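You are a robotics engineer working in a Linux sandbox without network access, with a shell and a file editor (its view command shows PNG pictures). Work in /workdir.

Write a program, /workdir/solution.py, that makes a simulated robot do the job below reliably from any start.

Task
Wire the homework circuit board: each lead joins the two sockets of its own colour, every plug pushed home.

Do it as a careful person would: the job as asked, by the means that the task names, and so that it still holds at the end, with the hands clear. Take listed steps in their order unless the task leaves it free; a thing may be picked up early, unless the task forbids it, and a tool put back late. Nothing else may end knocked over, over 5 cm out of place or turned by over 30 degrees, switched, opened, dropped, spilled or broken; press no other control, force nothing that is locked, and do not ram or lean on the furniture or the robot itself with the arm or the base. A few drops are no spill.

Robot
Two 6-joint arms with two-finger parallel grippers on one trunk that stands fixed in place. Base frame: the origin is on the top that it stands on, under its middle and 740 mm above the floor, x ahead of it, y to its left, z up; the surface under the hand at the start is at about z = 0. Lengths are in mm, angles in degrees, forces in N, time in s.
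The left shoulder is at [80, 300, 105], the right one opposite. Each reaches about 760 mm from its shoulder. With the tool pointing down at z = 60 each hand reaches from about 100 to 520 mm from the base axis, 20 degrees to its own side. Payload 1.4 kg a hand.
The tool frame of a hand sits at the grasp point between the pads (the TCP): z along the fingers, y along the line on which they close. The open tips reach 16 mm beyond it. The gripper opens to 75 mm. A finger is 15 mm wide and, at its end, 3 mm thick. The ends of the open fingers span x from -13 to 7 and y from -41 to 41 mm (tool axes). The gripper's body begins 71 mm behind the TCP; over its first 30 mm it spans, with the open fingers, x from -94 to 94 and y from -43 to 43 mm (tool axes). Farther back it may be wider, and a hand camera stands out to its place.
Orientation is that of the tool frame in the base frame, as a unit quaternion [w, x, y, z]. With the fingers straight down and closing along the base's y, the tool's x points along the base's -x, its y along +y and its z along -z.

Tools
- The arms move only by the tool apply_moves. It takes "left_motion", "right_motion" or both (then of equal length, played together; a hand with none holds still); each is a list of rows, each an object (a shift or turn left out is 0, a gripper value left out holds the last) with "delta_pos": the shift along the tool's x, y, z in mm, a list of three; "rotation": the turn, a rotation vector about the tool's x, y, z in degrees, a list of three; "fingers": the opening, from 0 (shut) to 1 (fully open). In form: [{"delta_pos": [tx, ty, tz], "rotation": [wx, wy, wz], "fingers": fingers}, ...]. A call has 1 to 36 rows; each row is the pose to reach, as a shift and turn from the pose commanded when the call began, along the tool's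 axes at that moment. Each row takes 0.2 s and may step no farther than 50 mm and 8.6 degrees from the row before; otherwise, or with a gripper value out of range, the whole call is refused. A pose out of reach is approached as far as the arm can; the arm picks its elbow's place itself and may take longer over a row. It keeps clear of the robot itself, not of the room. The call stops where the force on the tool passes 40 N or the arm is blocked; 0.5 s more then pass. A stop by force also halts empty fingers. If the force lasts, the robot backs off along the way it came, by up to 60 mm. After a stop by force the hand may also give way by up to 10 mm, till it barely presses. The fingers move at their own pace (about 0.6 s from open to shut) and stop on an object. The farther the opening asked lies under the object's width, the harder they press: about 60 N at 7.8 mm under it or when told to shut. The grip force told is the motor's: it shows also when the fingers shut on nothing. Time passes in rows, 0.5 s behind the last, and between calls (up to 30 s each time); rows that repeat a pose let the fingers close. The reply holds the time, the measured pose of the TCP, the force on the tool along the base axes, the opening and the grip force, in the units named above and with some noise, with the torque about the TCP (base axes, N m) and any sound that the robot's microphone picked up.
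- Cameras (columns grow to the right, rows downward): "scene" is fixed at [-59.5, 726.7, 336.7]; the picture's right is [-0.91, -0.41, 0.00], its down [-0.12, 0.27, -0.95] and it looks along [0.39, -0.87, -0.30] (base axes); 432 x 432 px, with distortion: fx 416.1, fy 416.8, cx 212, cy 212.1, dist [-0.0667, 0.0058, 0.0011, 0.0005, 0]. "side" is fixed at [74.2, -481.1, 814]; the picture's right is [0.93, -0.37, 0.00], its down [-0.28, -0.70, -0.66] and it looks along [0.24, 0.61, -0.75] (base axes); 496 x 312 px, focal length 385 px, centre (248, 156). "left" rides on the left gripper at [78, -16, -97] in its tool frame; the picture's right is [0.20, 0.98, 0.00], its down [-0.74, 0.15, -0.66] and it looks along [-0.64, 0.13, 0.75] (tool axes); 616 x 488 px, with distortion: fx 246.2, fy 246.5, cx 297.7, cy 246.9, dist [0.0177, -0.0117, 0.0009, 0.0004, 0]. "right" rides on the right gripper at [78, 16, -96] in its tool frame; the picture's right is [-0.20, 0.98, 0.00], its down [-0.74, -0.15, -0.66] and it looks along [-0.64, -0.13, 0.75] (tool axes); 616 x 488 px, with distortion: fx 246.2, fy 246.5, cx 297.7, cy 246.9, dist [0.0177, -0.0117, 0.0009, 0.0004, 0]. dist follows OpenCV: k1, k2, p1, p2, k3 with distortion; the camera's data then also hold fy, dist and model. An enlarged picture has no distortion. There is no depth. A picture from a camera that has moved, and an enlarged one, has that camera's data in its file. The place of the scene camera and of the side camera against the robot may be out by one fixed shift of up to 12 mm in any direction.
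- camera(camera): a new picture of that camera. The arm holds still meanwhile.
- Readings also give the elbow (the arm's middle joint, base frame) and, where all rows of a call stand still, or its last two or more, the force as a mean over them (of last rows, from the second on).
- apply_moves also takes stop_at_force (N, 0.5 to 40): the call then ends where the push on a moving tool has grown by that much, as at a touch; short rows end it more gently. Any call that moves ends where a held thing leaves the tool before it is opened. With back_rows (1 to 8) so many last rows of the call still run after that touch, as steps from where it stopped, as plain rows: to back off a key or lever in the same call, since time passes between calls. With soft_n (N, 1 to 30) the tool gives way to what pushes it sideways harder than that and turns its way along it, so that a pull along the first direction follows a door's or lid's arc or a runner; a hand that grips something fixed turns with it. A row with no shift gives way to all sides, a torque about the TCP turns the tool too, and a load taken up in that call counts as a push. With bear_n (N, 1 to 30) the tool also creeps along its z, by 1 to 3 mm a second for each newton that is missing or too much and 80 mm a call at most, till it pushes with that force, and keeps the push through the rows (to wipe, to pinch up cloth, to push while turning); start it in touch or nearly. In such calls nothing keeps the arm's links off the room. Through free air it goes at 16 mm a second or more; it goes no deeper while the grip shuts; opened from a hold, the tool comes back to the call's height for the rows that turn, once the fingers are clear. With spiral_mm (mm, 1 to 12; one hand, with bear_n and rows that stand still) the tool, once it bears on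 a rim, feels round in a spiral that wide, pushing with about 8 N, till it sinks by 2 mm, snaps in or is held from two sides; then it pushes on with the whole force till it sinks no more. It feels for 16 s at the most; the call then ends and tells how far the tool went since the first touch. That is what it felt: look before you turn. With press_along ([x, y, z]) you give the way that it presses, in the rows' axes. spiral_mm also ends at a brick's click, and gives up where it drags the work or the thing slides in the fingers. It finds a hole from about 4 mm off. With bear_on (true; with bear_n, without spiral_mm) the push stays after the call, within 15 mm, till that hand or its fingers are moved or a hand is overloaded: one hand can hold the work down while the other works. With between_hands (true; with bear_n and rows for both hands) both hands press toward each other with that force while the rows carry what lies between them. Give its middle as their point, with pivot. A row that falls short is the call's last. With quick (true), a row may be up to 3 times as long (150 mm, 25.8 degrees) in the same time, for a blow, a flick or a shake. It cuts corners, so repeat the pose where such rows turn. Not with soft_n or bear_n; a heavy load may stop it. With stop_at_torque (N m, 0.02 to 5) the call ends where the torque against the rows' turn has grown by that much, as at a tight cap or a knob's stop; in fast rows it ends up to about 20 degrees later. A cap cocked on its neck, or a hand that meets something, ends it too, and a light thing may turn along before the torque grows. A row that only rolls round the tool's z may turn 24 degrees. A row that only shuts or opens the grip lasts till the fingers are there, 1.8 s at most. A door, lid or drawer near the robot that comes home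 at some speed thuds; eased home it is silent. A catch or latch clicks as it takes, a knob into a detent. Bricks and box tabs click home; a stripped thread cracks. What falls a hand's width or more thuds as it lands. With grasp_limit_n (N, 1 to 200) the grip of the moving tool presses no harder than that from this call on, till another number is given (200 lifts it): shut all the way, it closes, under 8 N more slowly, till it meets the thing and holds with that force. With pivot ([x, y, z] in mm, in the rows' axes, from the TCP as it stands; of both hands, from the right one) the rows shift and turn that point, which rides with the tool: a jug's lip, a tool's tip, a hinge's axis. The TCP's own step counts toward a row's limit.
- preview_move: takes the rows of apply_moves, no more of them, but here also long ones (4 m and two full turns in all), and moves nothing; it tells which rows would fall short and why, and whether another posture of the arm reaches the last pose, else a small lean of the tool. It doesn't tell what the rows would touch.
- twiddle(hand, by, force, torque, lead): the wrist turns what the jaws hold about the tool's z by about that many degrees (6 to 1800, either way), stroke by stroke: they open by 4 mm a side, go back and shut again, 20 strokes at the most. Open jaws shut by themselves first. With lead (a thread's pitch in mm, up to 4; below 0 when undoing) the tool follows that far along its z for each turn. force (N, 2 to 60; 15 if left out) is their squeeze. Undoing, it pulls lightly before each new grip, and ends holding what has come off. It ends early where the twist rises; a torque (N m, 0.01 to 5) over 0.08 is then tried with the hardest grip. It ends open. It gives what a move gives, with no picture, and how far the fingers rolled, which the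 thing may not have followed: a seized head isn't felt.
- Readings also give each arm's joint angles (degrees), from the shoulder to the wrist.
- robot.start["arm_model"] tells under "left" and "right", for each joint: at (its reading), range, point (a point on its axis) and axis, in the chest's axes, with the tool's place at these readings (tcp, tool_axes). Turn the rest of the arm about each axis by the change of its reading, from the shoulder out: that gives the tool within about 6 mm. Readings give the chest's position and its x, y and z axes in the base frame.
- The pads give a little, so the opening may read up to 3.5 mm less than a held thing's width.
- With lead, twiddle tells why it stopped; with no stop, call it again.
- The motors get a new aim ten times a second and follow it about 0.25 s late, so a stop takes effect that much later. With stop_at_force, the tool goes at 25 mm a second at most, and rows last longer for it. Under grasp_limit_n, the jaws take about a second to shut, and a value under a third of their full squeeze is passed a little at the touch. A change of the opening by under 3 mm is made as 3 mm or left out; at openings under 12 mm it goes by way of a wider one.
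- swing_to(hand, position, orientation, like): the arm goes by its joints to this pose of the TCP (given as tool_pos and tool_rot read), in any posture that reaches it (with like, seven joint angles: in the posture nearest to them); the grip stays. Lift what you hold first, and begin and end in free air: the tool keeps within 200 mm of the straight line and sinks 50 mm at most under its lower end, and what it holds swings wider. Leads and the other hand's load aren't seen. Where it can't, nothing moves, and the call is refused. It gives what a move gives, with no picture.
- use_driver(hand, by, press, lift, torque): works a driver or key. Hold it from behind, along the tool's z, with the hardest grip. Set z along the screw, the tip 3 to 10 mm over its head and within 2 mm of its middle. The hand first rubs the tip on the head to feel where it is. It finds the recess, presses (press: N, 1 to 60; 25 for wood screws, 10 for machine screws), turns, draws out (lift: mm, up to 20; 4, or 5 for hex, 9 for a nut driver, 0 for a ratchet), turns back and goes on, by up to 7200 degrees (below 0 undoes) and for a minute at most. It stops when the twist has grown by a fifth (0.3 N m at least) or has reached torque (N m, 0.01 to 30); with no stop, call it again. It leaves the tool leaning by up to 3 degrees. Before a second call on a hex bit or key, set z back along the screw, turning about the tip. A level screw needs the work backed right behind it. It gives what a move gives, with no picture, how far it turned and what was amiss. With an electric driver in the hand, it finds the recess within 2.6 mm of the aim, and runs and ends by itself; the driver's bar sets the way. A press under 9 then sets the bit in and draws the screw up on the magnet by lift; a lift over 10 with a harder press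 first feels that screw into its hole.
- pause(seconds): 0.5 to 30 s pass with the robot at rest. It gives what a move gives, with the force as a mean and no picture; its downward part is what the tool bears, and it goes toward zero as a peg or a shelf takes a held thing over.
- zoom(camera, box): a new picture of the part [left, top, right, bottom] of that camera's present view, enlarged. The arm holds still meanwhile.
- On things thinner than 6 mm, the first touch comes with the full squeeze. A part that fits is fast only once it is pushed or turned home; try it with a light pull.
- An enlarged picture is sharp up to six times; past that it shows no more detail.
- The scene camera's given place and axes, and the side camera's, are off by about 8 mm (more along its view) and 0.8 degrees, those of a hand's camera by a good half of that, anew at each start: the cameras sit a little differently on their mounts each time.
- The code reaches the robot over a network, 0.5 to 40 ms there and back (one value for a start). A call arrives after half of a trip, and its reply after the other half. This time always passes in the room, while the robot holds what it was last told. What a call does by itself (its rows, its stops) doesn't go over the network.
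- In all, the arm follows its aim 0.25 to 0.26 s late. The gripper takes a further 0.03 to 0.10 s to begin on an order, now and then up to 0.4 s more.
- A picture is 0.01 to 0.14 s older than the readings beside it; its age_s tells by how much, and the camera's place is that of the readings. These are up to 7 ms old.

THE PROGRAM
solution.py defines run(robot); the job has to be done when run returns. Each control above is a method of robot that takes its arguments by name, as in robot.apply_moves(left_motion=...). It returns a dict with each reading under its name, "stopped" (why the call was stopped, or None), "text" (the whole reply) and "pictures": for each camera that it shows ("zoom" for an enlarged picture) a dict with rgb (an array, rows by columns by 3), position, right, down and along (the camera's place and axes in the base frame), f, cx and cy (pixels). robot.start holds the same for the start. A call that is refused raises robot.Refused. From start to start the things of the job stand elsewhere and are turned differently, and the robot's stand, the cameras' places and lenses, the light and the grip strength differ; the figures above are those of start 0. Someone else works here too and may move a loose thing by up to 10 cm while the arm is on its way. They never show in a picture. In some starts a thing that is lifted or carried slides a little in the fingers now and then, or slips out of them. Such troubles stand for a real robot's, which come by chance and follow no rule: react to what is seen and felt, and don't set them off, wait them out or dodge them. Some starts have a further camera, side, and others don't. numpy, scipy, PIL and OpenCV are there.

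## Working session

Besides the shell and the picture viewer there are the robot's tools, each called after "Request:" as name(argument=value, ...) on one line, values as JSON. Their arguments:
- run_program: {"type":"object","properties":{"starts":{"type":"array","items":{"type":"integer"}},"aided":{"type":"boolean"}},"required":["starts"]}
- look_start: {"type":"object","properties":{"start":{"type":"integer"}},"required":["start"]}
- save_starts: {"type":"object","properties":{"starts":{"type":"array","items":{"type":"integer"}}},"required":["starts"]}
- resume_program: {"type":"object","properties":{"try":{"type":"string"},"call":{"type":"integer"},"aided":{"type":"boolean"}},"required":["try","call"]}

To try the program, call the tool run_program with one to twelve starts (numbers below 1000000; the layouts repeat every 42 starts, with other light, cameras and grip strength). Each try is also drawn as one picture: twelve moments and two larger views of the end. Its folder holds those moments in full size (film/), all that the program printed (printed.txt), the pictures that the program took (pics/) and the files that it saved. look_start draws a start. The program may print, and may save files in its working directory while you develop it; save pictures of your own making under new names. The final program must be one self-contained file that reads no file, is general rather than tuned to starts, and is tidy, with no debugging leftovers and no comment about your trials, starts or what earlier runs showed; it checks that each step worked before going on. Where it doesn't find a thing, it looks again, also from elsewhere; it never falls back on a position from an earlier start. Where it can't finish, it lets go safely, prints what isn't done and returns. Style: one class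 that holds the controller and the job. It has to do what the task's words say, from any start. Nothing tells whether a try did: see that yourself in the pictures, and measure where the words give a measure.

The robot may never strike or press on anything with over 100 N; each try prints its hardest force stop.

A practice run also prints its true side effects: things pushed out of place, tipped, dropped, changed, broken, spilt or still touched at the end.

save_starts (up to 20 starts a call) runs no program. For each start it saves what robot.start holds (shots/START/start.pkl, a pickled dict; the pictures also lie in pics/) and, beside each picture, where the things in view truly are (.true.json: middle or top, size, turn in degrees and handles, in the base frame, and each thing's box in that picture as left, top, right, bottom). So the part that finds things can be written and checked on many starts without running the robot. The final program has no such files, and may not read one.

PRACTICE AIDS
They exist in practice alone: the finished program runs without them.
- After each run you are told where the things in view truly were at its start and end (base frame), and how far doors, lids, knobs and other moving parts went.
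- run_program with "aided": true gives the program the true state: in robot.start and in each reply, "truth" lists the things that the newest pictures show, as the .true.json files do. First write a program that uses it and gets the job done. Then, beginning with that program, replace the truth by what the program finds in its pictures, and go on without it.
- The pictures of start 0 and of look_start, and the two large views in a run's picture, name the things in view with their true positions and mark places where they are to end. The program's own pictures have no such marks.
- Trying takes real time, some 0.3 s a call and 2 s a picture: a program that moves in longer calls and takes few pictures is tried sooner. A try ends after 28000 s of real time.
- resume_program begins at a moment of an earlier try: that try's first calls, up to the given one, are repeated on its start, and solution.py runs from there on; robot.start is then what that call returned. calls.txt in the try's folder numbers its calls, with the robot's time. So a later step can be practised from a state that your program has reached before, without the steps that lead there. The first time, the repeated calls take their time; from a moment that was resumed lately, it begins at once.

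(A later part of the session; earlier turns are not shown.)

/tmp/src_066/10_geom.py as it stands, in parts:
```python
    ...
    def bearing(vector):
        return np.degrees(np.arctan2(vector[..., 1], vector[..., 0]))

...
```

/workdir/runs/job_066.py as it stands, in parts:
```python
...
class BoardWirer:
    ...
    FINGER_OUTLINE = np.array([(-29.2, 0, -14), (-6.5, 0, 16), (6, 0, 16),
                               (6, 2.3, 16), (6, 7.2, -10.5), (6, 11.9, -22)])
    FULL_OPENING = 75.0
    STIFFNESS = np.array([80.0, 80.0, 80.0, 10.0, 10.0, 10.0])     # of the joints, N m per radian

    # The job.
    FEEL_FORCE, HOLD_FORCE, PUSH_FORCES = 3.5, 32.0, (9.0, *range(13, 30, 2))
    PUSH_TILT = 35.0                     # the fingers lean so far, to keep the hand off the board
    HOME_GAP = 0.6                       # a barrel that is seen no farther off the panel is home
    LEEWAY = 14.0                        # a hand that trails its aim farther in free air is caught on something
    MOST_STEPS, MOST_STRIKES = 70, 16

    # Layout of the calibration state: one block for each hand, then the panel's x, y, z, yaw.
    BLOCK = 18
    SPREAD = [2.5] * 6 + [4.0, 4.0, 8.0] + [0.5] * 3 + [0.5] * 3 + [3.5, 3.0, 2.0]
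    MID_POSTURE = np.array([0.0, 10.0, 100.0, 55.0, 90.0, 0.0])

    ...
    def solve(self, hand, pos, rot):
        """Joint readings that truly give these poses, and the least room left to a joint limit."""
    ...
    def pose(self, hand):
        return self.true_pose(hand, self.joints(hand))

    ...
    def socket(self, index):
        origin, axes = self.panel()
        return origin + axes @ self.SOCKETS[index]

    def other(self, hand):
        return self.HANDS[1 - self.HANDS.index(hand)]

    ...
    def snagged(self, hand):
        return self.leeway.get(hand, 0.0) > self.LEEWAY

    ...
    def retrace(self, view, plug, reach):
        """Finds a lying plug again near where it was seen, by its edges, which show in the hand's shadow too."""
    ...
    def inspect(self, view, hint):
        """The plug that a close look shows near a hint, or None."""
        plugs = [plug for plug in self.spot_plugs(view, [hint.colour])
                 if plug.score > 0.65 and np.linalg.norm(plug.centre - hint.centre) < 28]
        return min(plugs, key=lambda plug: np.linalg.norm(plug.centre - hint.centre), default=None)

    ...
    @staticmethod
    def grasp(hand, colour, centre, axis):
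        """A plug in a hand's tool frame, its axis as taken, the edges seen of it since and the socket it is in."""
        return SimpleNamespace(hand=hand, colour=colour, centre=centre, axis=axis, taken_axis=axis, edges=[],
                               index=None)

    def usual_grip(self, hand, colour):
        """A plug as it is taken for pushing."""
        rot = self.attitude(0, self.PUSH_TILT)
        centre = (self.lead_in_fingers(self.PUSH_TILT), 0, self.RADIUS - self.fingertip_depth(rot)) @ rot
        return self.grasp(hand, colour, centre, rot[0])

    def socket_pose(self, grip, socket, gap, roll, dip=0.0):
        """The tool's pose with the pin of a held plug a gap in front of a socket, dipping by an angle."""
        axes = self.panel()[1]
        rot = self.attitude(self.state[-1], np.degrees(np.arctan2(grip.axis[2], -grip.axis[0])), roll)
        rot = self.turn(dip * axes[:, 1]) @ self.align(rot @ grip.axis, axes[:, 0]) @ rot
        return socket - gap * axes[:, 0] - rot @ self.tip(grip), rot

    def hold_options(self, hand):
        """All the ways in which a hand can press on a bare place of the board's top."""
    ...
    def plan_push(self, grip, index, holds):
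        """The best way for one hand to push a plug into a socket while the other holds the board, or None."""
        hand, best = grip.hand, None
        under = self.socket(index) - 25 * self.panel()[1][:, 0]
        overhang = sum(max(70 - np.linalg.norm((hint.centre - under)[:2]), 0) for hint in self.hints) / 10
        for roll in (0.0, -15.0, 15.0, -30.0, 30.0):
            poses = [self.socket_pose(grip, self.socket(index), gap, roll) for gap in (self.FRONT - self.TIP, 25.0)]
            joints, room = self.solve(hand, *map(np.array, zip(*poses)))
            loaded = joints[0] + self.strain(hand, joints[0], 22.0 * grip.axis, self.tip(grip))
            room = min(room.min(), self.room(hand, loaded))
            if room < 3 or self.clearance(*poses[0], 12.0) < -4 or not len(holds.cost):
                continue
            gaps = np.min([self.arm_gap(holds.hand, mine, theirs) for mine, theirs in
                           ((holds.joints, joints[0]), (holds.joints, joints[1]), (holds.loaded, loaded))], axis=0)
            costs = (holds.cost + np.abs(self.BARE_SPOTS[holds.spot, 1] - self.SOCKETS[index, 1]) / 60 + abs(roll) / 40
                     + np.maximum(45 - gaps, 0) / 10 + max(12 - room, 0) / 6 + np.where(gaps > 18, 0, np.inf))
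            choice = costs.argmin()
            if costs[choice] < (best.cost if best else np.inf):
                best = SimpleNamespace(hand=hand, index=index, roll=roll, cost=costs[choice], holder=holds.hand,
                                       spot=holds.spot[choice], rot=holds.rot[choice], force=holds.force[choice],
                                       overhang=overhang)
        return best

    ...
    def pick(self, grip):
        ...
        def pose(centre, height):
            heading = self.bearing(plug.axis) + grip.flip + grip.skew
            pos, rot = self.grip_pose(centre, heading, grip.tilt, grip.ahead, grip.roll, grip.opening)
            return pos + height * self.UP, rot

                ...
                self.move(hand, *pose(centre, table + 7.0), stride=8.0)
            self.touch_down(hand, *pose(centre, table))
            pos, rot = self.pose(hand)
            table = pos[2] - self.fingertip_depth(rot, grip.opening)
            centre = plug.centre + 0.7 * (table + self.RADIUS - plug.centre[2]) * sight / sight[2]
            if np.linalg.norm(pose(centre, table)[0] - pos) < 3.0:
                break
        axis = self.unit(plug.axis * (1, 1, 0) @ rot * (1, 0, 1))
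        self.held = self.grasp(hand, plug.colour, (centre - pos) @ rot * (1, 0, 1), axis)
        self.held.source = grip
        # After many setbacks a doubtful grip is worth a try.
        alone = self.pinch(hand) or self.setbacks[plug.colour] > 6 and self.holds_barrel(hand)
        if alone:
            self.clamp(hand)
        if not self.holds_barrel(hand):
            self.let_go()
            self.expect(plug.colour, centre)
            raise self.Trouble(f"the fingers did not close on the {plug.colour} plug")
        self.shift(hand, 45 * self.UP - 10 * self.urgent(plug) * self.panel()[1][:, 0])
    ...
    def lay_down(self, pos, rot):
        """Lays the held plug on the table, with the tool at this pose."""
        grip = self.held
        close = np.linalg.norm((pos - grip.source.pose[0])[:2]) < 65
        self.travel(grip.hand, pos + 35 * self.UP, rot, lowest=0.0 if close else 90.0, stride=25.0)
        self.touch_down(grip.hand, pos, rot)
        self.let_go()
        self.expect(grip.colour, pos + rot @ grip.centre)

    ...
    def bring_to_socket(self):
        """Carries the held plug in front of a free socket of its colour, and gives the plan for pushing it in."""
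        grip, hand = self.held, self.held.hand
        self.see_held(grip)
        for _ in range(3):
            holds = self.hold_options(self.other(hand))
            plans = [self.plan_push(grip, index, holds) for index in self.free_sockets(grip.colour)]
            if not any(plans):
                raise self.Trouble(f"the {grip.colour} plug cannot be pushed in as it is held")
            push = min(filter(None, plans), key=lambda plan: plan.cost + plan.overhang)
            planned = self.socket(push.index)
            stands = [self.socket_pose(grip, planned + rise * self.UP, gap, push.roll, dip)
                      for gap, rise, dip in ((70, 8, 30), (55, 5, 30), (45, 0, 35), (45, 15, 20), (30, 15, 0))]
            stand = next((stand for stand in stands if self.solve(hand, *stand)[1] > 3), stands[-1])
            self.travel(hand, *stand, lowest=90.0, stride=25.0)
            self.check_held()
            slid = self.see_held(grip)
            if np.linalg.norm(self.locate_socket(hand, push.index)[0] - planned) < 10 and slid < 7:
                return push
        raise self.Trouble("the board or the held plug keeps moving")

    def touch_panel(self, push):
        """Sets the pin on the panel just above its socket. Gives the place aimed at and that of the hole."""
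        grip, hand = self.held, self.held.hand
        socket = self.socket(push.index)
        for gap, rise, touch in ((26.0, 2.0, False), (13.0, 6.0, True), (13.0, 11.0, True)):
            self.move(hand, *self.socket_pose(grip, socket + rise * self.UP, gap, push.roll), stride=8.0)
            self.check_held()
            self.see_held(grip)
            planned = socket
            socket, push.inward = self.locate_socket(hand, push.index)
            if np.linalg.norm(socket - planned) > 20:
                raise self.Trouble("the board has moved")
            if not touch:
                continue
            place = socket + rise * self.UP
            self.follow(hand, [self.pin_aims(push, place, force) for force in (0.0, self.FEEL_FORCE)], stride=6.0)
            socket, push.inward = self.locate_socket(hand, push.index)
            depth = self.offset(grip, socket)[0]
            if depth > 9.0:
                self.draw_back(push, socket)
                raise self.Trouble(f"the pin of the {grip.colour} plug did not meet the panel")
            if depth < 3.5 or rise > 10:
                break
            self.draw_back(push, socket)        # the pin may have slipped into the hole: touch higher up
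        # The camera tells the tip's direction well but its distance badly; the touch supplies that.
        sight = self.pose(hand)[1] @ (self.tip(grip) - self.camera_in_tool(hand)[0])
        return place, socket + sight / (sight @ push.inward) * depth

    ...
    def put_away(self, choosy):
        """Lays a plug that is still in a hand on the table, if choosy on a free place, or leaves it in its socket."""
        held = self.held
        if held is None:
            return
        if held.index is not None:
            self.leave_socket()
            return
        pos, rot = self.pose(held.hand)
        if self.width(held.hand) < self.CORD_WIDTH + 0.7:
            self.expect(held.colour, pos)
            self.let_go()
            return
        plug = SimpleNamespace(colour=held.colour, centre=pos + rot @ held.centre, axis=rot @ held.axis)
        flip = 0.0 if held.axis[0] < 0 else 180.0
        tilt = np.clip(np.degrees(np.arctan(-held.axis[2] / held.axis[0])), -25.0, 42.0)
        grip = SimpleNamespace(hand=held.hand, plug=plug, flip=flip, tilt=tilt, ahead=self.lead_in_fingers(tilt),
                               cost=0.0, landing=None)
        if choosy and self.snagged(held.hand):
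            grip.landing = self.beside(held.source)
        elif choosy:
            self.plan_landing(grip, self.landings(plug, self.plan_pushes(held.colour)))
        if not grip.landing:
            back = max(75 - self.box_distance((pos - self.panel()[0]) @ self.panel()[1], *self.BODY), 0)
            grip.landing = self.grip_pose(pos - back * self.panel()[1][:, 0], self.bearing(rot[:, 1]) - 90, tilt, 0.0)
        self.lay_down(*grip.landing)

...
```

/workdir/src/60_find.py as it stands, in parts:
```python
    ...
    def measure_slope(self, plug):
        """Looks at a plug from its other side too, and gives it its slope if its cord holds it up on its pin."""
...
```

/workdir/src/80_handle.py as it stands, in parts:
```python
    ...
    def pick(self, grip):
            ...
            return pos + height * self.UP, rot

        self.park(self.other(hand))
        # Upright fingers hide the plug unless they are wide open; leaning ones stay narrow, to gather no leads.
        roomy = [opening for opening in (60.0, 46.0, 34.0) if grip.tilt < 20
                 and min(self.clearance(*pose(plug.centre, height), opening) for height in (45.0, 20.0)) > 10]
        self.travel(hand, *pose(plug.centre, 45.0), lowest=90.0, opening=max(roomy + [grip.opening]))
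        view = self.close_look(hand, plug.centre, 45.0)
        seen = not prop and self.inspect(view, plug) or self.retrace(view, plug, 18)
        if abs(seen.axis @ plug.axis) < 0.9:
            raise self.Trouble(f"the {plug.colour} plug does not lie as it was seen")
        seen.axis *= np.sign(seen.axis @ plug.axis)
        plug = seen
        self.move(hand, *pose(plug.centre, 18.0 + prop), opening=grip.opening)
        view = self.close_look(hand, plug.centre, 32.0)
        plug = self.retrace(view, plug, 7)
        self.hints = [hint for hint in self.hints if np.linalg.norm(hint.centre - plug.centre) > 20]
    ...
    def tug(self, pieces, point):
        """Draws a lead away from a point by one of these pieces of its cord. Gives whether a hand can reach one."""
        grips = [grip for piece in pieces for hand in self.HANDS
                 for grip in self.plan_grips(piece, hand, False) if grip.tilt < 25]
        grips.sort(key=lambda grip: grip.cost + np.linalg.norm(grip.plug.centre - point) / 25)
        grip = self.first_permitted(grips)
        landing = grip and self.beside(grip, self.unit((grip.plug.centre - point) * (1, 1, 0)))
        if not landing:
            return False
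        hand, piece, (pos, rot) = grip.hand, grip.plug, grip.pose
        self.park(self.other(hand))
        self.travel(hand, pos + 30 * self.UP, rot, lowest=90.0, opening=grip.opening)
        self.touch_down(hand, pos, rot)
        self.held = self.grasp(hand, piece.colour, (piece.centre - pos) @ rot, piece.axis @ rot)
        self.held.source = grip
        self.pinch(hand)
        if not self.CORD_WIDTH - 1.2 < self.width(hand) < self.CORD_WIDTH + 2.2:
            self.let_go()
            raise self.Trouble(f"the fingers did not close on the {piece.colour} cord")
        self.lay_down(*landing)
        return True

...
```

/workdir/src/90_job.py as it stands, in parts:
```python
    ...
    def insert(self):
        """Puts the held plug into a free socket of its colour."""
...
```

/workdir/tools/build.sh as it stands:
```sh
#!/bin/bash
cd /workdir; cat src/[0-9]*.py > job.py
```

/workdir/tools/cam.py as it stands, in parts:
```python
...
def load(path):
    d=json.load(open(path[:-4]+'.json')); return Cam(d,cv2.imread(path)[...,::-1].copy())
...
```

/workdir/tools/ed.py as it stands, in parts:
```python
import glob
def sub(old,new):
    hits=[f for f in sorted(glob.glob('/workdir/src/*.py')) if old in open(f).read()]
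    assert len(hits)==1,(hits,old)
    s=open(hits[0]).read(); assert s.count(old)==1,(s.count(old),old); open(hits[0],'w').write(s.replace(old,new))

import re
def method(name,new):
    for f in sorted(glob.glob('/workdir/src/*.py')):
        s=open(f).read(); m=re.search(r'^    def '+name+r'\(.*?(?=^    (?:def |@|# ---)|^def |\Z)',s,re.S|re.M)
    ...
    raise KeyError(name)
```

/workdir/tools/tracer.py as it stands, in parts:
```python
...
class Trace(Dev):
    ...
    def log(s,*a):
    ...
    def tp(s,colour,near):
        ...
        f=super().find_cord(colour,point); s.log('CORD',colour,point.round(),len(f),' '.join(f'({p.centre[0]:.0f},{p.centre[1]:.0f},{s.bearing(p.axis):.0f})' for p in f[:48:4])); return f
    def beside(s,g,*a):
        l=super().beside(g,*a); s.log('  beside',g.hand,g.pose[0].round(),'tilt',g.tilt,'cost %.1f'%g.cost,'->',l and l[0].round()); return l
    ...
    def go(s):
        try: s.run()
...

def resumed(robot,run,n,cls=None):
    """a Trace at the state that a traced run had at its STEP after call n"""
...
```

```bash
cd /workdir && python - <<'E'
import sys; sys.path.insert(0,'tools')
from ed import *
sub('seen = not prop and self.inspect(view, plug) or self.retrace(view, plug, 18)','seen = (None if prop else self.inspect(view, plug)) or self.retrace(view, plug, 18)')
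sub('''                               index=None)''','''                               index=None, source=source)''')
sub('''    def grasp(hand, colour, centre, axis):
        """A plug in a hand's tool frame, its axis as taken, the edges seen of it since and the socket it is in."""''',
'''    def grasp(hand, colour, centre, axis, source=None):
        """A plug in a hand's tool frame, how it was taken, the edges seen of it since and the socket it is in."""''')
sub('''(centre - pos) @ rot * (1, 0, 1), axis)
        self.held.source = grip
''','''(centre - pos) @ rot * (1, 0, 1), axis, grip)
''')
sub('''piece.axis @ rot)
        self.held.source = grip
''','''piece.axis @ rot, grip)
''')
sub('close = np.linalg.norm((pos - grip.source.pose[0])[:2]) < 65','close = grip.source and np.linalg.norm((pos - grip.source.pose[0])[:2]) < 65')
sub('if choosy and self.snagged(held.hand):','if choosy and held.source and self.snagged(held.hand):')
sub('''            poses = [self.socket_pose(grip, self.socket(index), gap, roll) for gap in (self.FRONT - self.TIP, 25.0)]''',
'''            poses = [self.socket_pose(grip, self.socket(index) + rise * self.UP, gap, roll)
                     for gap, rise in ((self.FRONT - self.TIP, 0.0), self.APPROACH, (25.0, 0.0))]''')
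sub('((70, 8, 30), (55, 5, 30), (45, 0, 35), (45, 15, 20), (30, 15, 0))','((70, 22, 30), (55, 22, 30), (45, 20, 35), (45, 20, 20), (30, 20, 0))')
sub('((26.0, 2.0, False), (13.0, 6.0, True)','((*self.APPROACH, False), (13.0, 6.0, True)')
sub('''    HOME_GAP = 0.6 ''','''    APPROACH = (22.0, 20.0)              # a pin comes from so far before and above its socket, over any cord there
    HOME_GAP = 0.6 ''')
E
bash tools/build.sh; cat > /tmp/stands.py <<'E'
import sys; sys.path.insert(0,'/workdir/tools')
from offline import *
import collections,os
old=((70, 8, 30), (55, 5, 30), (45, 0, 35), (45, 15, 20), (30, 15, 0)); new=((70, 22, 30), (55, 22, 30), (45, 20, 35), (45, 20, 20), (30, 20, 0))
import importlib.util
sp=importlib.util.spec_from_file_location('o','/workdir/runs/job_066.py'); o=importlib.util.module_from_spec(sp); sp.loader.exec_module(o)
C=collections.Counter(); D=[]
seen=set()
for d in sorted(glob.glob('/workdir/runs/0[3-6]*_start*/points.pkl')):
    run=d.split('/')[-2]; st=int(run.split('start')[1])%42
    if st in seen: continue
    pts=pickle.load(open(d,'rb'))
    if len(pts)<4 or pts[0]['start'] is None: continue
    seen.add(st); p=pts[sorted(pts)[2]]
    res=[]
    for cls,S in ((o.BoardWirer,old),(BoardWirer,new)):
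        w=cls(SimpleNamespace(start=pts[0]['start'])); w.state=p['state']; w.board_known=True; r=[]
        for hand in w.HANDS:
            holds=w.hold_options(w.other(hand)); g=w.usual_grip(hand,'red')
            for i in range(8):
                push=w.plan_push(g,i,holds)
                if not push: r.append((np.inf,-1)); continue
                k=next((k for k,(gap,rise,dip) in enumerate(S) if w.solve(hand,*w.socket_pose(g,w.socket(i)+rise*w.UP,gap,push.roll,dip))[1]>3),5)
                r.append((push.cost,k))
        res.append(np.array(r))
    a,b=res
    for x,y in zip(a,b): C[int(x[1]),int(y[1])]+=1
    print(run,np.minimum(a[:8,0],a[8:,0]),np.minimum(b[:8,0],b[8:,0]),flush=True)
print(sorted(C.items()))
E
timeout 550 python /tmp/stands.py
```

```text
033_start51 [2.9 2.2 2.  2.  2.8 2.4 2.8 2.7] [2.9 2.2 2.  2.  2.8 2.4 2.8 2.7]
033_start52 [2.7 2.  1.7 2.2 2.6 2.4 3.  2.7] [2.7 2.  1.7 2.2 2.6 2.4 3.  2.7]
033_start53 [3.3 2.6 2.3 2.4 2.8 2.5 2.8 3. ] [3.3 2.6 2.3 2.4 2.8 2.5 2.8 3. ]
033_start54 [3.8 2.9 2.9 2.7 2.7 2.5 2.7 2.7] [3.8 2.9 3.  2.9 2.8 2.5 2.7 2.7]
033_start55 [3.8 2.9 2.6 2.7 2.9 2.7 3.4 2.7] [3.8 2.9 2.6 2.7 2.9 2.7 3.4 2.7]
033_start56 [3.6 2.8 2.5 2.6 2.8 2.4 3.1 2.8] [3.6 2.8 2.5 2.8 2.9 2.6 3.1 2.8]
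033_start57 [4.3 3.8 3.1 2.8 2.6 2.4 2.5 2.8] [4.3 3.8 3.1 3.  2.8 2.4 2.5 2.8]
033_start58 [2.8 2.1 1.8 1.7 2.9 2.4 2.9 2.9] [2.8 2.1 1.8 1.7 2.9 2.6 2.9 2.9]
033_start59 [2.8 2.1 1.8 2.1 2.6 2.5 3.1 2.8] [2.8 2.1 1.8 2.1 2.7 2.7 3.1 2.7]
033_start60 [3.8 3.1 2.6 2.7 2.8 2.6 3.  2.7] [3.8 3.1 2.6 2.7 2.8 2.6 3.  2.7]
033_start61 [4.2 3.4 2.7 2.6 2.7 2.6 3.  2.7] [4.2 3.4 2.7 2.8 2.9 2.8 3.1 2.7]
033_start86 [3.6 2.9 2.6 2.6 2.5 2.4 2.6 2.8] [3.6 2.9 2.6 3.  2.5 2.6 2.6 2.8]
038_start62 [3.6 3.  2.6 2.4 2.7 2.4 2.7 2.8] [3.6 3.  2.7 2.4 2.7 2.5 2.8 2.8]
038_start63 [2.8 2.1 1.8 1.5 2.8 2.4 2.7 2.7] [2.8 2.1 1.8 1.5 2.7 2.4 2.7 2.7]
038_start64 [3.4 2.8 2.5 2.7 2.5 2.4 2.6 2.7] [3.4 2.8 2.5 2.9 2.5 2.4 2.6 2.7]
038_start65 [2.8 2.1 1.8 1.8 2.7 2.4 2.6 3. ] [2.8 2.1 1.8 1.8 2.7 2.4 2.6 3. ]
038_start66 [3.5 2.6 2.6 2.8 2.6 2.3 2.3 2.6] [3.5 2.6 2.9 3.  2.6 2.3 2.3 2.6]
038_start67 [2.7 2.1 1.8 1.8 2.6 2.2 2.3 2.7] [2.7 2.1 1.8 1.8 2.6 2.2 2.3 2.7]
038_start68 [2.7 2.  1.7 1.5 2.7 2.4 3.  2.7] [2.7 2.  1.7 1.5 2.7 2.6 3.  2.7]
038_start69 [3.9 3.2 2.9 2.8 2.6 2.4 2.2 2.7] [3.9 3.2 2.9 3.  2.6 2.4 2.2 2.7]
038_start70 [2.9 2.2 2.  1.7 2.7 2.4 2.4 2.7] [2.9 2.2 2.  1.7 2.7 2.4 2.4 2.7]
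038_start71 [2.8 2.1 1.8 2.6 2.8 2.4 2.6 2.9] [2.8 2.1 1.8 2.6 2.8 2.5 2.6 2.9]
041_start84 [4.7 3.3 2.9 2.6 2.8 2.9 2.9 2.8] [4.7 3.3 3.  2.9 2.8 2.9 3.  2.8]
041_start85 [3.  2.3 2.1 1.8 2.6 2.3 2.2 2.8] [3.  2.3 2.1 1.8 2.6 2.3 2.2 2.8]
041_start87 [2.8 2.1 1.8 1.7 2.6 2.3 2.6 2.8] [2.8 2.1 1.8 1.7 2.6 2.3 2.6 2.8]
041_start88 [4.2 3.3 3.  2.6 2.7 2.6 2.9 2.7] [4.2 3.3 3.  2.8 2.9 2.6 2.9 2.7]
041_start89 [3.4 2.7 2.4 2.7 2.4 2.4 2.5 2.6] [3.4 2.7 2.4 2.7 2.6 2.4 2.5 2.6]
041_start90 [2.8 2.2 1.8 2.2 2.7 2.4 2.3 2.6] [2.8 2.2 1.8 2.2 2.7 2.4 2.3 2.8]
041_start91 [2.8 2.1 1.8 1.7 2.6 2.4 2.4 2.6] [2.8 2.1 1.8 1.7 2.6 2.4 2.4 2.6]
041_start92 [3.5 2.7 2.7 2.7 2.6 2.4 2.6 2.7] [3.5 2.7 2.7 2.9 2.7 2.4 2.6 2.7]
054_start37 [2.7 2.1 1.9 2.3 2.7 2.4 2.4 3.2] [2.7 2.1 1.9 2.8 2.7 2.4 2.4 3.2]
054_start38 [3.  2.3 2.  1.7 2.7 2.7 3.2 2.8] [3.  2.3 2.  1.7 2.7 2.7 3.2 2.8]
059_start31 [3.4 2.8 2.5 2.8 2.5 2.5 2.8 2.7] [3.4 2.8 2.5 2.8 2.5 2.5 2.8 2.7]
066_start202 [3.3 2.4 2.5 2.6 2.7 2.4 2.3 2.7] [3.3 2.4 2.5 2.9 2.7 2.4 2.3 2.7]
066_start204 [3.  2.6 2.1 2.  2.6 2.4 2.2 2.7] [3.  2.6 2.1 2.  2.6 2.4 2.2 2.7]
[((-1, -1), 73), ((0, 0), 447), ((0, 3), 12), ((3, 0), 2), ((3, 3), 16), ((3, 4), 2), ((4, 0), 2), ((4, 4), 6)]
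```

```bash
cd /workdir && python - <<'E'
s=open('tools/tracer.py').read()
s=s.replace("    def beside(s,g,*a):","""    def measure_slope(s,p):
        super().measure_slope(p); s.log('SLOPE',p.centre,'%.0f pitch %.0f'%(s.bearing(p.axis),-np.degrees(np.arcsin(p.axis[2]))),s.tp(p.colour,p.centre))
    def pull_out(s,push,hole,*a):
        ok=super().pull_out(push,hole,*a); s.log('   PULLED',ok); return ok
    def beside(s,g,*a):""")
open('tools/tracer.py','w').write(s)
E
cat > tools/res.sh <<'E'
#!/bin/bash
# res.sh RUN CALL LIMIT [PATIENCE]
cat > /workdir/solution.py <<F
import sys; sys.path.insert(0,'/workdir/tools')
from tracer import *
def run(robot):
    w=resumed(robot,'$1',$2); w.limit=$3; w.patience=${4:-12}; $5
    w.go()
F
E
chmod +x tools/res.sh; tools/res.sh 066_start199 829 8; sed -n 826,833p runs/066_start199/calls.txt | cut -c1-150
```

```text
826 1138.0 s zoom
827 1144.1 s apply_moves
828 1145.7 s apply_moves
829 1145.7 s zoom
830 1148.3 s apply_moves
831 1151.8 s apply_moves
832 1151.8 s camera
833 1152.5 s zoom
```

Request:
resume_program(try="066_start199", call=829, aided=true)

```text
start 199: the program ran to its end; ended at 1264 s after 79 calls; force stops 0; side effects: none; picture: runs/067_start199/film.png
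truly, at the start (base frame, mm): yellow test lead middle [153.0, 99.0, 6.0]; yellow banana plug middle [150.0, 226.0, 6.0], turned -5.0 degrees; yellow banana plug middle [190.0, 222.0, 6.0], turned -6.0 degrees; blue test lead middle [237.0, 86.0, 4.0]; blue banana plug middle [221.0, 212.0, 6.0], turned 0.0 degrees; blue banana plug middle [262.0, 212.0, 6.0], turned 0.0 degrees; red test lead middle [308.0, -141.0, 5.0]; red banana plug middle [217.0, -214.0, 6.0], turned 119.0 degrees; red banana plug middle [197.0, -179.0, 6.0], turned 119.0 degrees; black test lead middle [303.0, 94.0, 4.0]; black banana plug middle [290.0, 212.0, 6.0], turned 0.0 degrees; black banana plug middle [331.0, 212.0, 6.0], turned 0.0 degrees; homework circuit board middle [442.0, 170.0, 62.0], turned -100.0 degrees; yellow fish t-shirt middle [426.0, 628.0, 32.0], its own corners (two of the hem, then the upper outer ends) [[408.0, 619.0, 21.0], [429.0, 613.0, 1.0], [445.0, 688.0, 1.0], [450.0, 523.0, 8.0]], the middle of its top edge [488.0, 624.0, 1.0], 19% lying open
truly, at the end (base frame, mm): yellow test lead middle [282.0, 223.0, 23.0]; yellow banana plug middle [415.0, 321.0, 45.0], turned -101.0 degrees; yellow banana plug middle [374.0, 120.0, 45.0], turned -101.0 degrees; blue test lead middle [282.0, 213.0, 19.0]; blue banana plug middle [407.0, 281.0, 45.0], turned -101.0 degrees; blue banana plug middle [366.0, 80.0, 45.0], turned -102.0 degrees; red test lead middle [301.0, 194.0, 23.0]; red banana plug middle [382.0, 161.0, 45.0], turned 79.0 degrees; red banana plug middle [398.0, 241.0, 45.0], turned -102.0 degrees; black test lead middle [280.0, 108.0, 31.0]; black banana plug middle [390.0, 201.0, 45.0], turned 82.0 degrees; black banana plug middle [357.0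, 40.0, 45.0], turned -102.0 degrees; homework circuit board middle [445.0, 169.0, 62.0], turned -102.0 degrees
seated [0, 1, 2, 3, 4, 5, 6, 7] calls 908 real 250 s
```

```bash
cd /workdir; cat solution.py | head -8; cut -c1-190 runs/067_start199/trace.txt; ls runs | tail -8
```

```text
import sys; sys.path.insert(0,'/workdir/tools')
from tracer import *
def run(robot):
    w=resumed(robot,'066_start199',829); w.limit=8; w.patience=12; 
    w.go()
[829 1146s] STEP seated [0, 1, 2, 3, 5, 6, 7]
[834 1153s]   glide left lags [6. 4. 5. 3. 4.] to [249. 150. 211.]
[838 1157s]   glide left lags [1. 4. 1.] to [264.   6. 150.]
[839 1157s] survey left [263.   6. 151.] red(264,7,-124|1.26)
[840 1157s]   inspect red [264.   7.] -> [263.7   6.8   6.4] -124 score 1.30 sup 0.97 true [253.1   3.3  16. ] 43 tilt 54
[848 1165s]   glide left lags [2. 1. 5. 4. 4. 2. 2. 2.] to [271. 399. 191.]
[852 1172s]   inspect red [264.   7.] -> [252.6  14.    6.3] -95 score 1.27 sup 0.81 true [253.1   3.3  16. ] 43 tilt 54
[852 1172s] SLOPE [258.9   5.9  19.7] -114 pitch 35 true [253.1   3.3  16. ] 43 tilt 54
[854 1178s] PLAN red [259.   6.] left flip 0.0 skew 0.0 roll 0.0 tilt 2.0 ahead 0.0 open 25.0 cost 2.3 land None
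[857 1187s]   HOVER retrace [260.    5.2  19.6] -114 edge 0.60
[859 1189s]   low look [260.4   7.1  20.7] -113 edge 0.61
[862 1192s]   touch left off [0.  0.5 0.6] F [-0.8, 0.9, -0.3]
[865 1196s]   shut 11.4/17 11.4/24 True
[868 1200s]   picked w 11.4 50.8 held [-0.2  0.   7.7]
[869 1200s]   held change along -1.0 up 0.1 side -0.3 pitch -0.2 tip 1.0 looks 1
[873 1206s]   glide left lags [3. 4. 4. 4.] to [302. 175.  91.]
[874 1206s]   held change along -0.0 up -0.1 side -0.0 pitch -0.3 tip 0.2 looks 2
[875 1206s]   socket moved [-1.9  1.2 -0.4] vs filtered [-0.1  0.1 -0.4] lean [ 0.1 -0.5]
[875 1206s]   push 4 roll 0.0 holder [  20. -154.   36.] hd -255 tilt 44 force 32 cost 2.7
[877 1212s]   socket moved [-0.1  0.1 -0.5] vs filtered [-0.   0.  -0.5] lean [ 0.1 -0.6]
[881 1216s]   touch right off [-1.5  0.5  1.6] F [-1.7, -1.9, -0.1]
[884 1220s]   holding [  15.6 -158.9   24.4] F [-4.2, -3.5, 26.3] turn [-1.8  0.1 -0.2] 
[886 1223s]   held change along -0.0 up 0.0 side -0.0 pitch 0.0 tip 0.0 looks 3
[887 1223s]   socket moved [ 0.7 -1.6  0.1] vs filtered [ 0.1 -0.1  0.1] lean [-0.  -0.2]
[889 1224s]   held change along -0.0 up 0.1 side -0.0 pitch 0.3 tip 0.2 looks 4
[890 1224s]   socket moved [ 0.7  1.8 -0.2] vs filtered [ 0.1  0.1 -0.2] lean [ 0.  -0.2]
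[892 1227s]   socket moved [1.2 0.1 0.7] vs filtered [0.1 0.  0.7] lean [0. 0.]
[892 1227s]     tip touch [-3.2  0.2  4.2] axis [-0.4 -0.5] F [-6.  0. -0.] lag 27
[893 1232s]     tip feel_ [ 3.3 -0.2  0.8] axis [0.  0.6] F [-2.  0. -3.] lag 25
[894 1237s]     tip push_ [15.2  1.4  1.5] axis [-0.2  0.2] F [-7.  1. -1.] lag 67
[895 1237s]     reply None {'heard': 'snap'}
[895 1241s]     tip push_ [18.4  1.8  2.6] axis [0.1 1. ] F [-10.   0.  -2.] lag 93
[898 1248s]     tip push_ [14.7 -0.9  0.2] axis [-0.3  0.7] F [-2.  1. -3.] lag 0
[898 1248s]    pushed True snap True at 14 N grip 51.1
[908 1264s] CHECK 4 gap -0.5 fit 173 rim 19 true gap -0.0 board [396.1 179.4] -12.0
066_start204
066_start205
067_start199
job_018.py
job_044.py
job_062.py
job_066.py
src_066
```

```bash
cd /workdir && tools/res.sh 066_start205 930 8
```

```text
(no output)
```

Request:
resume_program(try="066_start205", call=930, aided=true)

```text
start 205: the program ran to its end; ended at 1758 s after 352 calls; force stops 0; side effects: none; picture: runs/068_start205/film.png
truly, at the start (base frame, mm): yellow test lead middle [131.0, 35.0, 5.0]; yellow banana plug middle [105.0, 162.0, 6.0], turned 0.0 degrees; yellow banana plug middle [146.0, 162.0, 6.0], turned 0.0 degrees; blue test lead middle [189.0, 36.0, 5.0]; blue banana plug middle [171.0, 162.0, 6.0], turned 0.0 degrees; blue banana plug middle [213.0, 162.0, 7.0], turned 5.0 degrees; red test lead middle [267.0, -277.0, 5.0]; red banana plug middle [150.0, -264.0, 6.0], turned 74.0 degrees; red banana plug middle [162.0, -225.0, 6.0], turned 74.0 degrees; black test lead middle [212.0, 129.0, 4.0]; black banana plug middle [251.0, 244.0, 6.0], turned -29.0 degrees; black banana plug middle [286.0, 224.0, 6.0], turned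 -29.0 degrees; homework circuit board middle [402.0, 39.0, 62.0], turned -94.0 degrees; yellow fish t-shirt middle [376.0, 578.0, 32.0], its own corners (two of the hem, then the upper outer ends) [[358.0, 569.0, 21.0], [379.0, 563.0, 1.0], [395.0, 638.0, 1.0], [400.0, 473.0, 8.0]], the middle of its top edge [438.0, 574.0, 1.0], 19% lying open
truly, at the end (base frame, mm): yellow test lead middle [237.0, 86.0, 20.0]; yellow banana plug middle [361.0, 187.0, 45.0], turned -95.0 degrees; yellow banana plug middle [341.0, -17.0, 45.0], turned -93.0 degrees; blue test lead middle [256.0, 40.0, 27.0]; blue banana plug middle [357.0, 146.0, 45.0], turned -95.0 degrees; blue banana plug middle [337.0, -58.0, 45.0], turned -96.0 degrees; red test lead middle [258.0, 55.0, 18.0]; red banana plug middle [345.0, 23.0, 45.0], turned 85.0 degrees; red banana plug middle [353.0, 105.0, 45.0], turned -96.0 degrees; black test lead middle [259.0, 3.0, 21.0]; black banana plug middle [349.0, 64.0, 45.0], turned -95.0 degrees; black banana plug middle [333.0, -99.0, 45.0], turned 83.0 degrees; homework circuit board middle [407.0, 38.0, 62.0], turned -96.0 degrees; yellow fish t-shirt middle [376.0, 578.0, 32.0], its own corners (two of the hem, then the upper outer ends) [[358.0, 569.0, 21.0], [379.0, 563.0, 1.0], [395.0, 638.0, 1.0], [400.0, 473.0, 8.0]], the middle of its top edge [438.0, 574.0, 1.0], 19% lying open
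the fingers did not close on the blue plug
the fingers did not close on the blue plug
the blue plug cannot be pushed in as it is held
something holds the right hand back
something holds the right hand back
something holds the right hand back
something holds the right hand back
something holds the right hand back
something holds the left hand back
something holds the left hand back
no blue plug lay where a hand could take it
seated [0, 1, 2, 3, 4, 5, 6, 7] calls 1282 real 1128 s
```

```bash
cd /workdir && cp runs/job_062.py solution.py; grep -v -E "glide|socket moved|held change|    tip" runs/068_start205/trace.txt | cut -c1-190
```

```text
[930 1291s] STEP seated [0, 1, 2, 3, 4, 5, 7]
[937 1298s] survey left [262.  81. 151.] blue(264,79,169|0.86)
[938 1298s]   inspect blue [264.  79.] -> [264.   80.1   5.7] 165 score 1.18 sup 0.94 true [258.7  78.    8. ] 132 tilt 76
[941 1304s]   inspect blue [264.  80.] -> [261.5  76.5   5.9] 154 score 1.03 sup 0.77 true [258.7  78.    8. ] 132 tilt 76
[941 1304s] SLOPE [264.   80.1   5.7] 165 pitch -0 true [258.7  78.    8. ] 132 tilt 76
[942 1304s]   preview right [187. -30.  16.] 61 True
[943 1304s]   preview left [263.  80.  17.] 46 True
[943 1304s] PLAN blue [264.  80.] right flip 180.0 skew -20.0 roll 0.0 tilt 12.0 ahead 5.5 open 27.0 cost 5.4 land (array([186., -30.,  17.]), -81)
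[952 1321s]   inspect blue [264.  80.] -> [265.1  77.3   6.1] 158 score 0.94 sup 0.68 true [258.7  78.    8. ] 132 tilt 76
[954 1323s]   low look [260.3  82.6  14. ] 155 edge 0.52
[958 1326s]   touch right off [ 0.8 -1.  -4. ] F [2.4, 4.6, 1.5]
[963 1332s]   shut 16.4/5 13.9/18 15.1/10 13.7/20 False
[965 1334s] TROUBLE the fingers did not close on the blue plug
[966 1335s] STEP seated [0, 1, 2, 3, 4, 5, 7]
[979 1349s] survey left [260.  80. 150.] blue(269,79,145|0.93) black(262,61,80|0.71)
[980 1349s]   inspect blue [269.  79.] -> [268.8  79.7   5.9] 145 score 1.15 sup 0.90 true [264.   77.5  10. ] 120 tilt 71
[983 1355s]   inspect blue [269.  80.] -> [264.3  75.8   6.1] 129 score 1.23 sup 0.94 true [264.   77.5  10. ] 120 tilt 71
[983 1355s] SLOPE [268.8  79.7   5.9] 145 pitch 0 true [264.   77.5  10. ] 120 tilt 71
[984 1355s]   preview left [150.  22.  17.] 51 True
[985 1355s]   preview left [268.  80.  17.] 51 True
[985 1355s] PLAN blue [269.  80.] right flip 0.0 skew 0.0 roll 0.0 tilt 2.0 ahead 3.0 open 25.0 cost 5.5 land (array([255., -63.,  16.]), -269)
[990 1374s]   inspect blue [269.  80.] -> [265.5  80.5   5.9] 138 score 0.87 sup 0.71 true [264.   77.5  10. ] 120 tilt 71
[992 1376s]   low look [260.9  84.4   1. ] 140 edge 0.48
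[995 1379s]   touch right off [ 1.1 -1.1  9.8] F [-0.7, -1.9, 1.2]
[999 1382s]   touch right off [-0.2  1.4 -0.3] F [-0.4, 1.2, 0.5]
[1004 1388s]   shut 16.7/6 13.3/17 16.0/8 12.6/19 False
[1007 1392s]   picked w 11.5 56.2 held [-1.7  0.  13.1]
[1014 1400s]   touch right off [5.9 5.8 4.6] F [0.6, 2.9, 0.8]
[1016 1402s] STEP seated [0, 1, 2, 3, 4, 5, 7]
[1019 1407s] survey right [253. -59. 126.] blue(240,-37,66|0.91)
[1020 1407s]   inspect blue [255. -61.] -> None true [235.8 -36.8  15. ] 72 tilt 71
[1021 1407s]   inspect blue [240. -37.] -> [240.9 -36.5   6.3] 65 score 1.04 sup 0.87 true [235.8 -36.8  15. ] 72 tilt 71
[1021 1407s] PLAN blue [241. -37.] right flip 0.0 skew 0.0 roll 0.0 tilt 30.0 ahead 10.0 open 25.0 cost 0.6 land None
[1024 1415s]   inspect blue [241. -37.] -> [241.2 -26.4   6. ] -115 score 0.71 sup 0.65 true [235.8 -36.8  15. ] 72 tilt 71
[1026 1417s]   low look [244.5 -22.    7.5] 69 edge 0.48
[1029 1420s]   touch right off [-0.6  1.  -0.4] F [-1.0, -0.7, 1.4]
[1034 1426s]   shut 17.6/4 13.3/22 15.8/6 13.3/18 False
[1036 1428s] TROUBLE the fingers did not close on the blue plug
[1037 1429s] STEP seated [0, 1, 2, 3, 4, 5, 7]
[1040 1433s] survey right [242. -22. 149.] blue(235,-32,67|0.85)
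[1041 1433s]   inspect blue [235. -32.] -> [236.2 -32.2   6.1] 66 score 1.11 sup 0.94 true [232.4 -31.7  10. ] 66 tilt 90
[1045 1440s]   inspect blue [236. -32.] -> [230.1 -30.1   6. ] 65 score 1.04 sup 0.84 true [232.4 -31.7  10. ] 66 tilt 90
[1045 1440s] SLOPE [236.2 -32.2   6.1] 66 pitch -0 true [232.4 -31.7  10. ] 66 tilt 90
[1049 1449s] PLAN blue [236. -32.] right flip 0.0 skew 0.0 roll 0.0 tilt 35.0 ahead 11.2 open 25.0 cost 0.4 land None
[1054 1456s]   inspect blue [236. -32.] -> [235.7 -25.3   6.3] 66 score 0.98 sup 0.90 true [232.4 -31.7  10. ] 66 tilt 90
[1056 1457s]   low look [229.6 -34.6  13. ] 65 edge 0.69
[1060 1461s]   touch right off [-0.9 -1.  -5.6] F [-0.2, -1.6, 1.3]
[1064 1464s]   touch right off [0.4 1.8 0.3] F [0.2, 0.7, -0.3]
[1069 1470s]   shut 16.4/4 13.0/18 14.4/7 12.8/19 False
[1072 1473s]   picked w 11.5 56.3 held [-2.2 -0.  12.5]
[1073 1473s] TROUBLE the blue plug cannot be pushed in as it is held
[1075 1474s]   preview right [153.  -1.  17.] 45 True
[1078 1482s]   beside right [232. -42.  17.] tilt 35.0 cost 0.4 -> [172. -42.  17.]
[1084 1490s]   touch right off [1.2 2.2 1.3] F [0.8, 0.6, 0.4]
[1091 1499s] STEP seated [0, 1, 2, 3, 4, 5, 7]
[1094 1502s] survey right [225. -31. 155.] yellow(292,-5,161|0.69) blue(226,-28,77|0.88)
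[1095 1502s]   inspect blue [226. -28.] -> [226.6 -27.6   6. ] 75 score 1.11 sup 0.90 true [220.5 -26.7  13. ] 68 tilt 96
[1099 1510s]   inspect blue [227. -28.] -> [218.8 -25.    6.1] 80 score 1.16 sup 0.90 true [220.5 -26.7  13. ] 68 tilt 96
[1099 1510s] SLOPE [226.6 -27.6   6. ] 75 pitch -0 true [220.5 -26.7  13. ] 68 tilt 96
[1104 1518s]   preview left [147.  21.  17.] 43 True
[1105 1518s]   preview right [151.   7.  16.] 41 True
[1105 1518s] PLAN blue [227. -28.] right flip 0.0 skew 0.0 roll 0.0 tilt 2.0 ahead 3.0 open 19.0 cost 3.3 land (array([151.,   7.,  16.]), -255)
[1110 1527s]   inspect blue [227. -28.] -> [223.8 -22.8   6.5] 77 score 0.99 sup 0.87 true [220.5 -26.7  13. ] 68 tilt 96
[1112 1528s]   low look [221.  -28.6  16. ] 76 edge 0.63
[1117 1532s]   touch right off [ 0.3  1.5 -8.1] F [-0.5, -0.3, 1.2]
[1122 1538s]   shut 13.9/7 12.4/19 13.7/6 12.4/18 False
[1125 1541s]   picked w 11.3 55.6 held [-5.3 -0.   8.1]
[1128 1546s] TROUBLE something holds the right hand back
[1128 1546s]   beside right [226. -30.  16.] tilt 2.0 cost 3.3 -> [166. -30.  16.]
[1130 1550s]   beside right [226. -30.  16.] tilt 2.0 cost 3.3 -> [169. -51.  16.]
[1136 1558s]   touch right off [1.5 2.4 1.5] F [-1.2, -1.0, 0.9]
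[1143 1567s] STEP seated [0, 1, 2, 3, 4, 5, 7]
[1147 1571s] survey right [218. -25. 153.] yellow(282,-2,162|0.69) blue(223,-23,89|0.78)
[1148 1571s]   inspect blue [223. -23.] -> [223.2 -22.    6.1] 89 score 1.03 sup 0.81 true [218.7 -23.   13. ] 85 tilt 93
[1152 1578s]   inspect blue [223. -22.] -> [216.  -20.4   6.1] 91 score 1.17 sup 0.90 true [218.7 -23.   13. ] 85 tilt 93
[1152 1578s] SLOPE [223.2 -22.    6.1] 89 pitch -0 true [218.7 -23.   13. ] 85 tilt 93
[1157 1586s]   preview left [150.  10.  16.] 57 True
[1158 1586s]   preview right [188. -29.  17.] 56 True
[1158 1586s] PLAN blue [223. -22.] left flip 180.0 skew 0.0 roll 0.0 tilt 2.0 ahead 0.0 open 25.0 cost 2.9 land (array([150.,  10.,  16.]), 102)
[1165 1599s]   inspect blue [223. -22.] -> [221.2 -27.7   6.2] 91 score 0.92 sup 0.65 true [218.7 -23.   13. ] 85 tilt 93
[1167 1600s]   low look [219.9 -24.8  11.5] 90 edge 0.51
[1170 1603s]   touch left off [-1.4  0.1 -4. ] F [0.0, 4.1, 0.8]
[1172 1606s]   shut 12.1/8 11.5/21 True
[1175 1609s]   picked w 11.2 56.2 held [-1.8  0.   9.1]
[1178 1614s] TROUBLE something holds the left hand back
[1179 1615s]   beside left [223. -22.  16.] tilt 2.0 cost 2.9 -> [177. -61.  16.]
[1181 1619s]   beside left [223. -22.  16.] tilt 2.0 cost 2.9 -> [163. -22.  16.]
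[1185 1624s]   touch left off [-1.5  1.2  2.6] F [-0.6, 0.8, -0.9]
[1192 1634s] STEP seated [0, 1, 2, 3, 4, 5, 7]
[1196 1638s] survey left [206. -24. 150.] blue(169,-23,72|1.26)
[1197 1638s]   inspect blue [169. -23.] -> [169.6 -22.2   5.8] 72 score 1.30 sup 1.00 true [163.3 -19.6  10. ] 23 tilt 102
[1209 1653s]   inspect blue [170. -22.] -> [165.6 -20.9   5.8] 81 score 1.29 sup 1.00 true [163.3 -19.6  10. ] 23 tilt 102
[1209 1653s] SLOPE [169.6 -22.2   5.8] 72 pitch -0 true [163.3 -19.6  10. ] 23 tilt 102
[1210 1653s]   preview right [159. -56.  17.] 63 True
[1210 1653s]   beside right [159. -56.  17.] tilt 12.0 cost 0.4 -> [ 148. -115.   17.]
[1214 1663s]   touch right off [-0.2 -0.2  2.3] F [-1.7, -0.7, 1.4]
[1215 1666s]   shut 3.1/7 False
[1220 1671s]   touch right off [-0.5 -0.3  2.3] F [-0.1, 1.3, 1.3]
[1222 1674s] TROUBLE no blue plug lay where a hand could take it
[1222 1674s] STEP seated [0, 1, 2, 3, 4, 5, 7]
[1225 1678s] survey right [ 148. -108.  151.] blue(165,-64,88|0.88)
[1226 1678s]   inspect blue [ 150. -110.] -> None true [161.7 -64.    6. ] 86 tilt 90
[1227 1678s]   inspect blue [165. -64.] -> [165.4 -63.1   5.7] 86 score 1.22 sup 1.00 true [161.7 -64.    6. ] 86 tilt 90
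[1231 1686s]   inspect blue [165. -63.] -> [162.7 -63.1   5.7] 87 score 1.22 sup 1.00 true [161.7 -64.    6. ] 86 tilt 90
[1231 1686s] SLOPE [165.4 -63.1   5.7] 86 pitch -0 true [161.7 -64.    6. ] 86 tilt 90
[1232 1686s]   preview right [165. -73.  17.] 53 True
[1232 1686s] PLAN blue [165. -63.] right flip 0.0 skew 0.0 roll 0.0 tilt 30.0 ahead 10.0 open 19.0 cost 1.1 land None
[1235 1694s]   inspect blue [165. -63.] -> [163.5 -60.4   5.8] 86 score 1.08 sup 1.00 true [161.7 -64.    6. ] 86 tilt 90
[1237 1696s]   low look [161.7 -63.6   8. ] 86 edge 0.64
[1240 1698s]   touch right off [ 0.   0.3 -0.1] F [0.7, -2.2, 2.9]
[1242 1701s]   shut 11.5/10 11.3/23 True
[1245 1704s]   picked w 11.0 55.8 held [-3.2 -0.  14.3]
[1251 1710s]   push 6 roll 0.0 holder [20. 88. 36.] hd 0 tilt 28 force 32 cost 3.5
[1257 1719s]   touch left off [-1.4  1.2  4.4] F [-1.9, -0.1, 0.2]
[1260 1723s]   holding [11.8 91.5 28.3] F [0.5, -0.5, 27.3] turn [0.8 2.2 0. ] 
[1270 1735s]     reply None {'heard': 'snap'}
[1272 1745s]    pushed True snap True at 10 N grip 55.9
[1282 1758s] CHECK 6 gap -0.8 fit 166 rim 20 true gap -0.4 board [357.3  43.2] -6.0
```

```bash
cd /workdir && tools/res.sh 066_start169 467 6 5
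```

```text
(no output)
```

Request:
resume_program(try="066_start169", call=467, aided=true)

```text
start 169: the program ran to its end; ended at 998 s after 233 calls; force stops 0; side effects: none; picture: runs/069_start169/film.png
truly, at the start (base frame, mm): yellow test lead middle [205.0, 155.0, 5.0]; yellow banana plug middle [165.0, 278.0, 6.0], turned 7.0 degrees; yellow banana plug middle [206.0, 283.0, 6.0], turned 7.0 degrees; blue test lead middle [272.0, 171.0, 5.0]; blue banana plug middle [264.0, 296.0, 6.0], turned -3.0 degrees; blue banana plug middle [305.0, 294.0, 6.0], turned -2.0 degrees; red test lead middle [332.0, -189.0, 5.0]; red banana plug middle [216.0, -208.0, 6.0], turned 90.0 degrees; red banana plug middle [216.0, -168.0, 6.0], turned 90.0 degrees; black test lead middle [257.0, 97.0, 5.0]; black banana plug middle [291.0, 211.0, 6.0], turned -22.0 degrees; black banana plug middle [328.0, 195.0, 6.0], turned -22.0 degrees; homework circuit board middle [466.0, 117.0, 62.0], turned -107.0 degrees; yellow fish t-shirt middle [426.0, 628.0, 32.0], its own corners (two of the hem, then the upper outer ends) [[408.0, 619.0, 21.0], [429.0, 613.0, 1.0], [445.0, 688.0, 1.0], [450.0, 523.0, 8.0]], the middle of its top edge [488.0, 624.0, 1.0], 19% lying open
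truly, at the end (base frame, mm): yellow test lead middle [312.0, 188.0, 28.0]; yellow banana plug middle [451.0, 268.0, 45.0], turned -104.0 degrees; yellow banana plug middle [403.0, 69.0, 45.0], turned -103.0 degrees; blue test lead middle [305.0, 153.0, 25.0]; blue banana plug middle [442.0, 228.0, 45.0], turned -103.0 degrees; blue banana plug middle [393.0, 29.0, 45.0], turned -103.0 degrees; red test lead middle [332.0, -189.0, 5.0]; red banana plug middle [216.0, -208.0, 6.0], turned 90.0 degrees; red banana plug middle [216.0, -168.0, 6.0], turned 90.0 degrees; black test lead middle [379.0, 49.0, 30.0]; black banana plug middle [422.0, 148.0, 45.0], turned -104.0 degrees; black banana plug middle [384.0, -11.0, 45.0], turned -103.0 degrees; homework circuit board middle [476.0, 114.0, 62.0], turned -104.0 degrees; yellow fish t-shirt middle [426.0, 628.0, 32.0], its own corners (two of the hem, then the upper outer ends) [[408.0, 619.0, 21.0], [429.0, 613.0, 1.0], [445.0, 688.0, 1.0], [450.0, 523.0, 8.0]], the middle of its top edge [488.0, 624.0, 1.0], 19% lying open
truly, parts that move: pink sewing box right lid wing turns from 90 (shut) to 0 (open) degrees: 0 at the start, 0 to 0 on the way, 0 at the end
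seated [0, 1, 3, 5, 6, 7] calls 700 real 779 s
```

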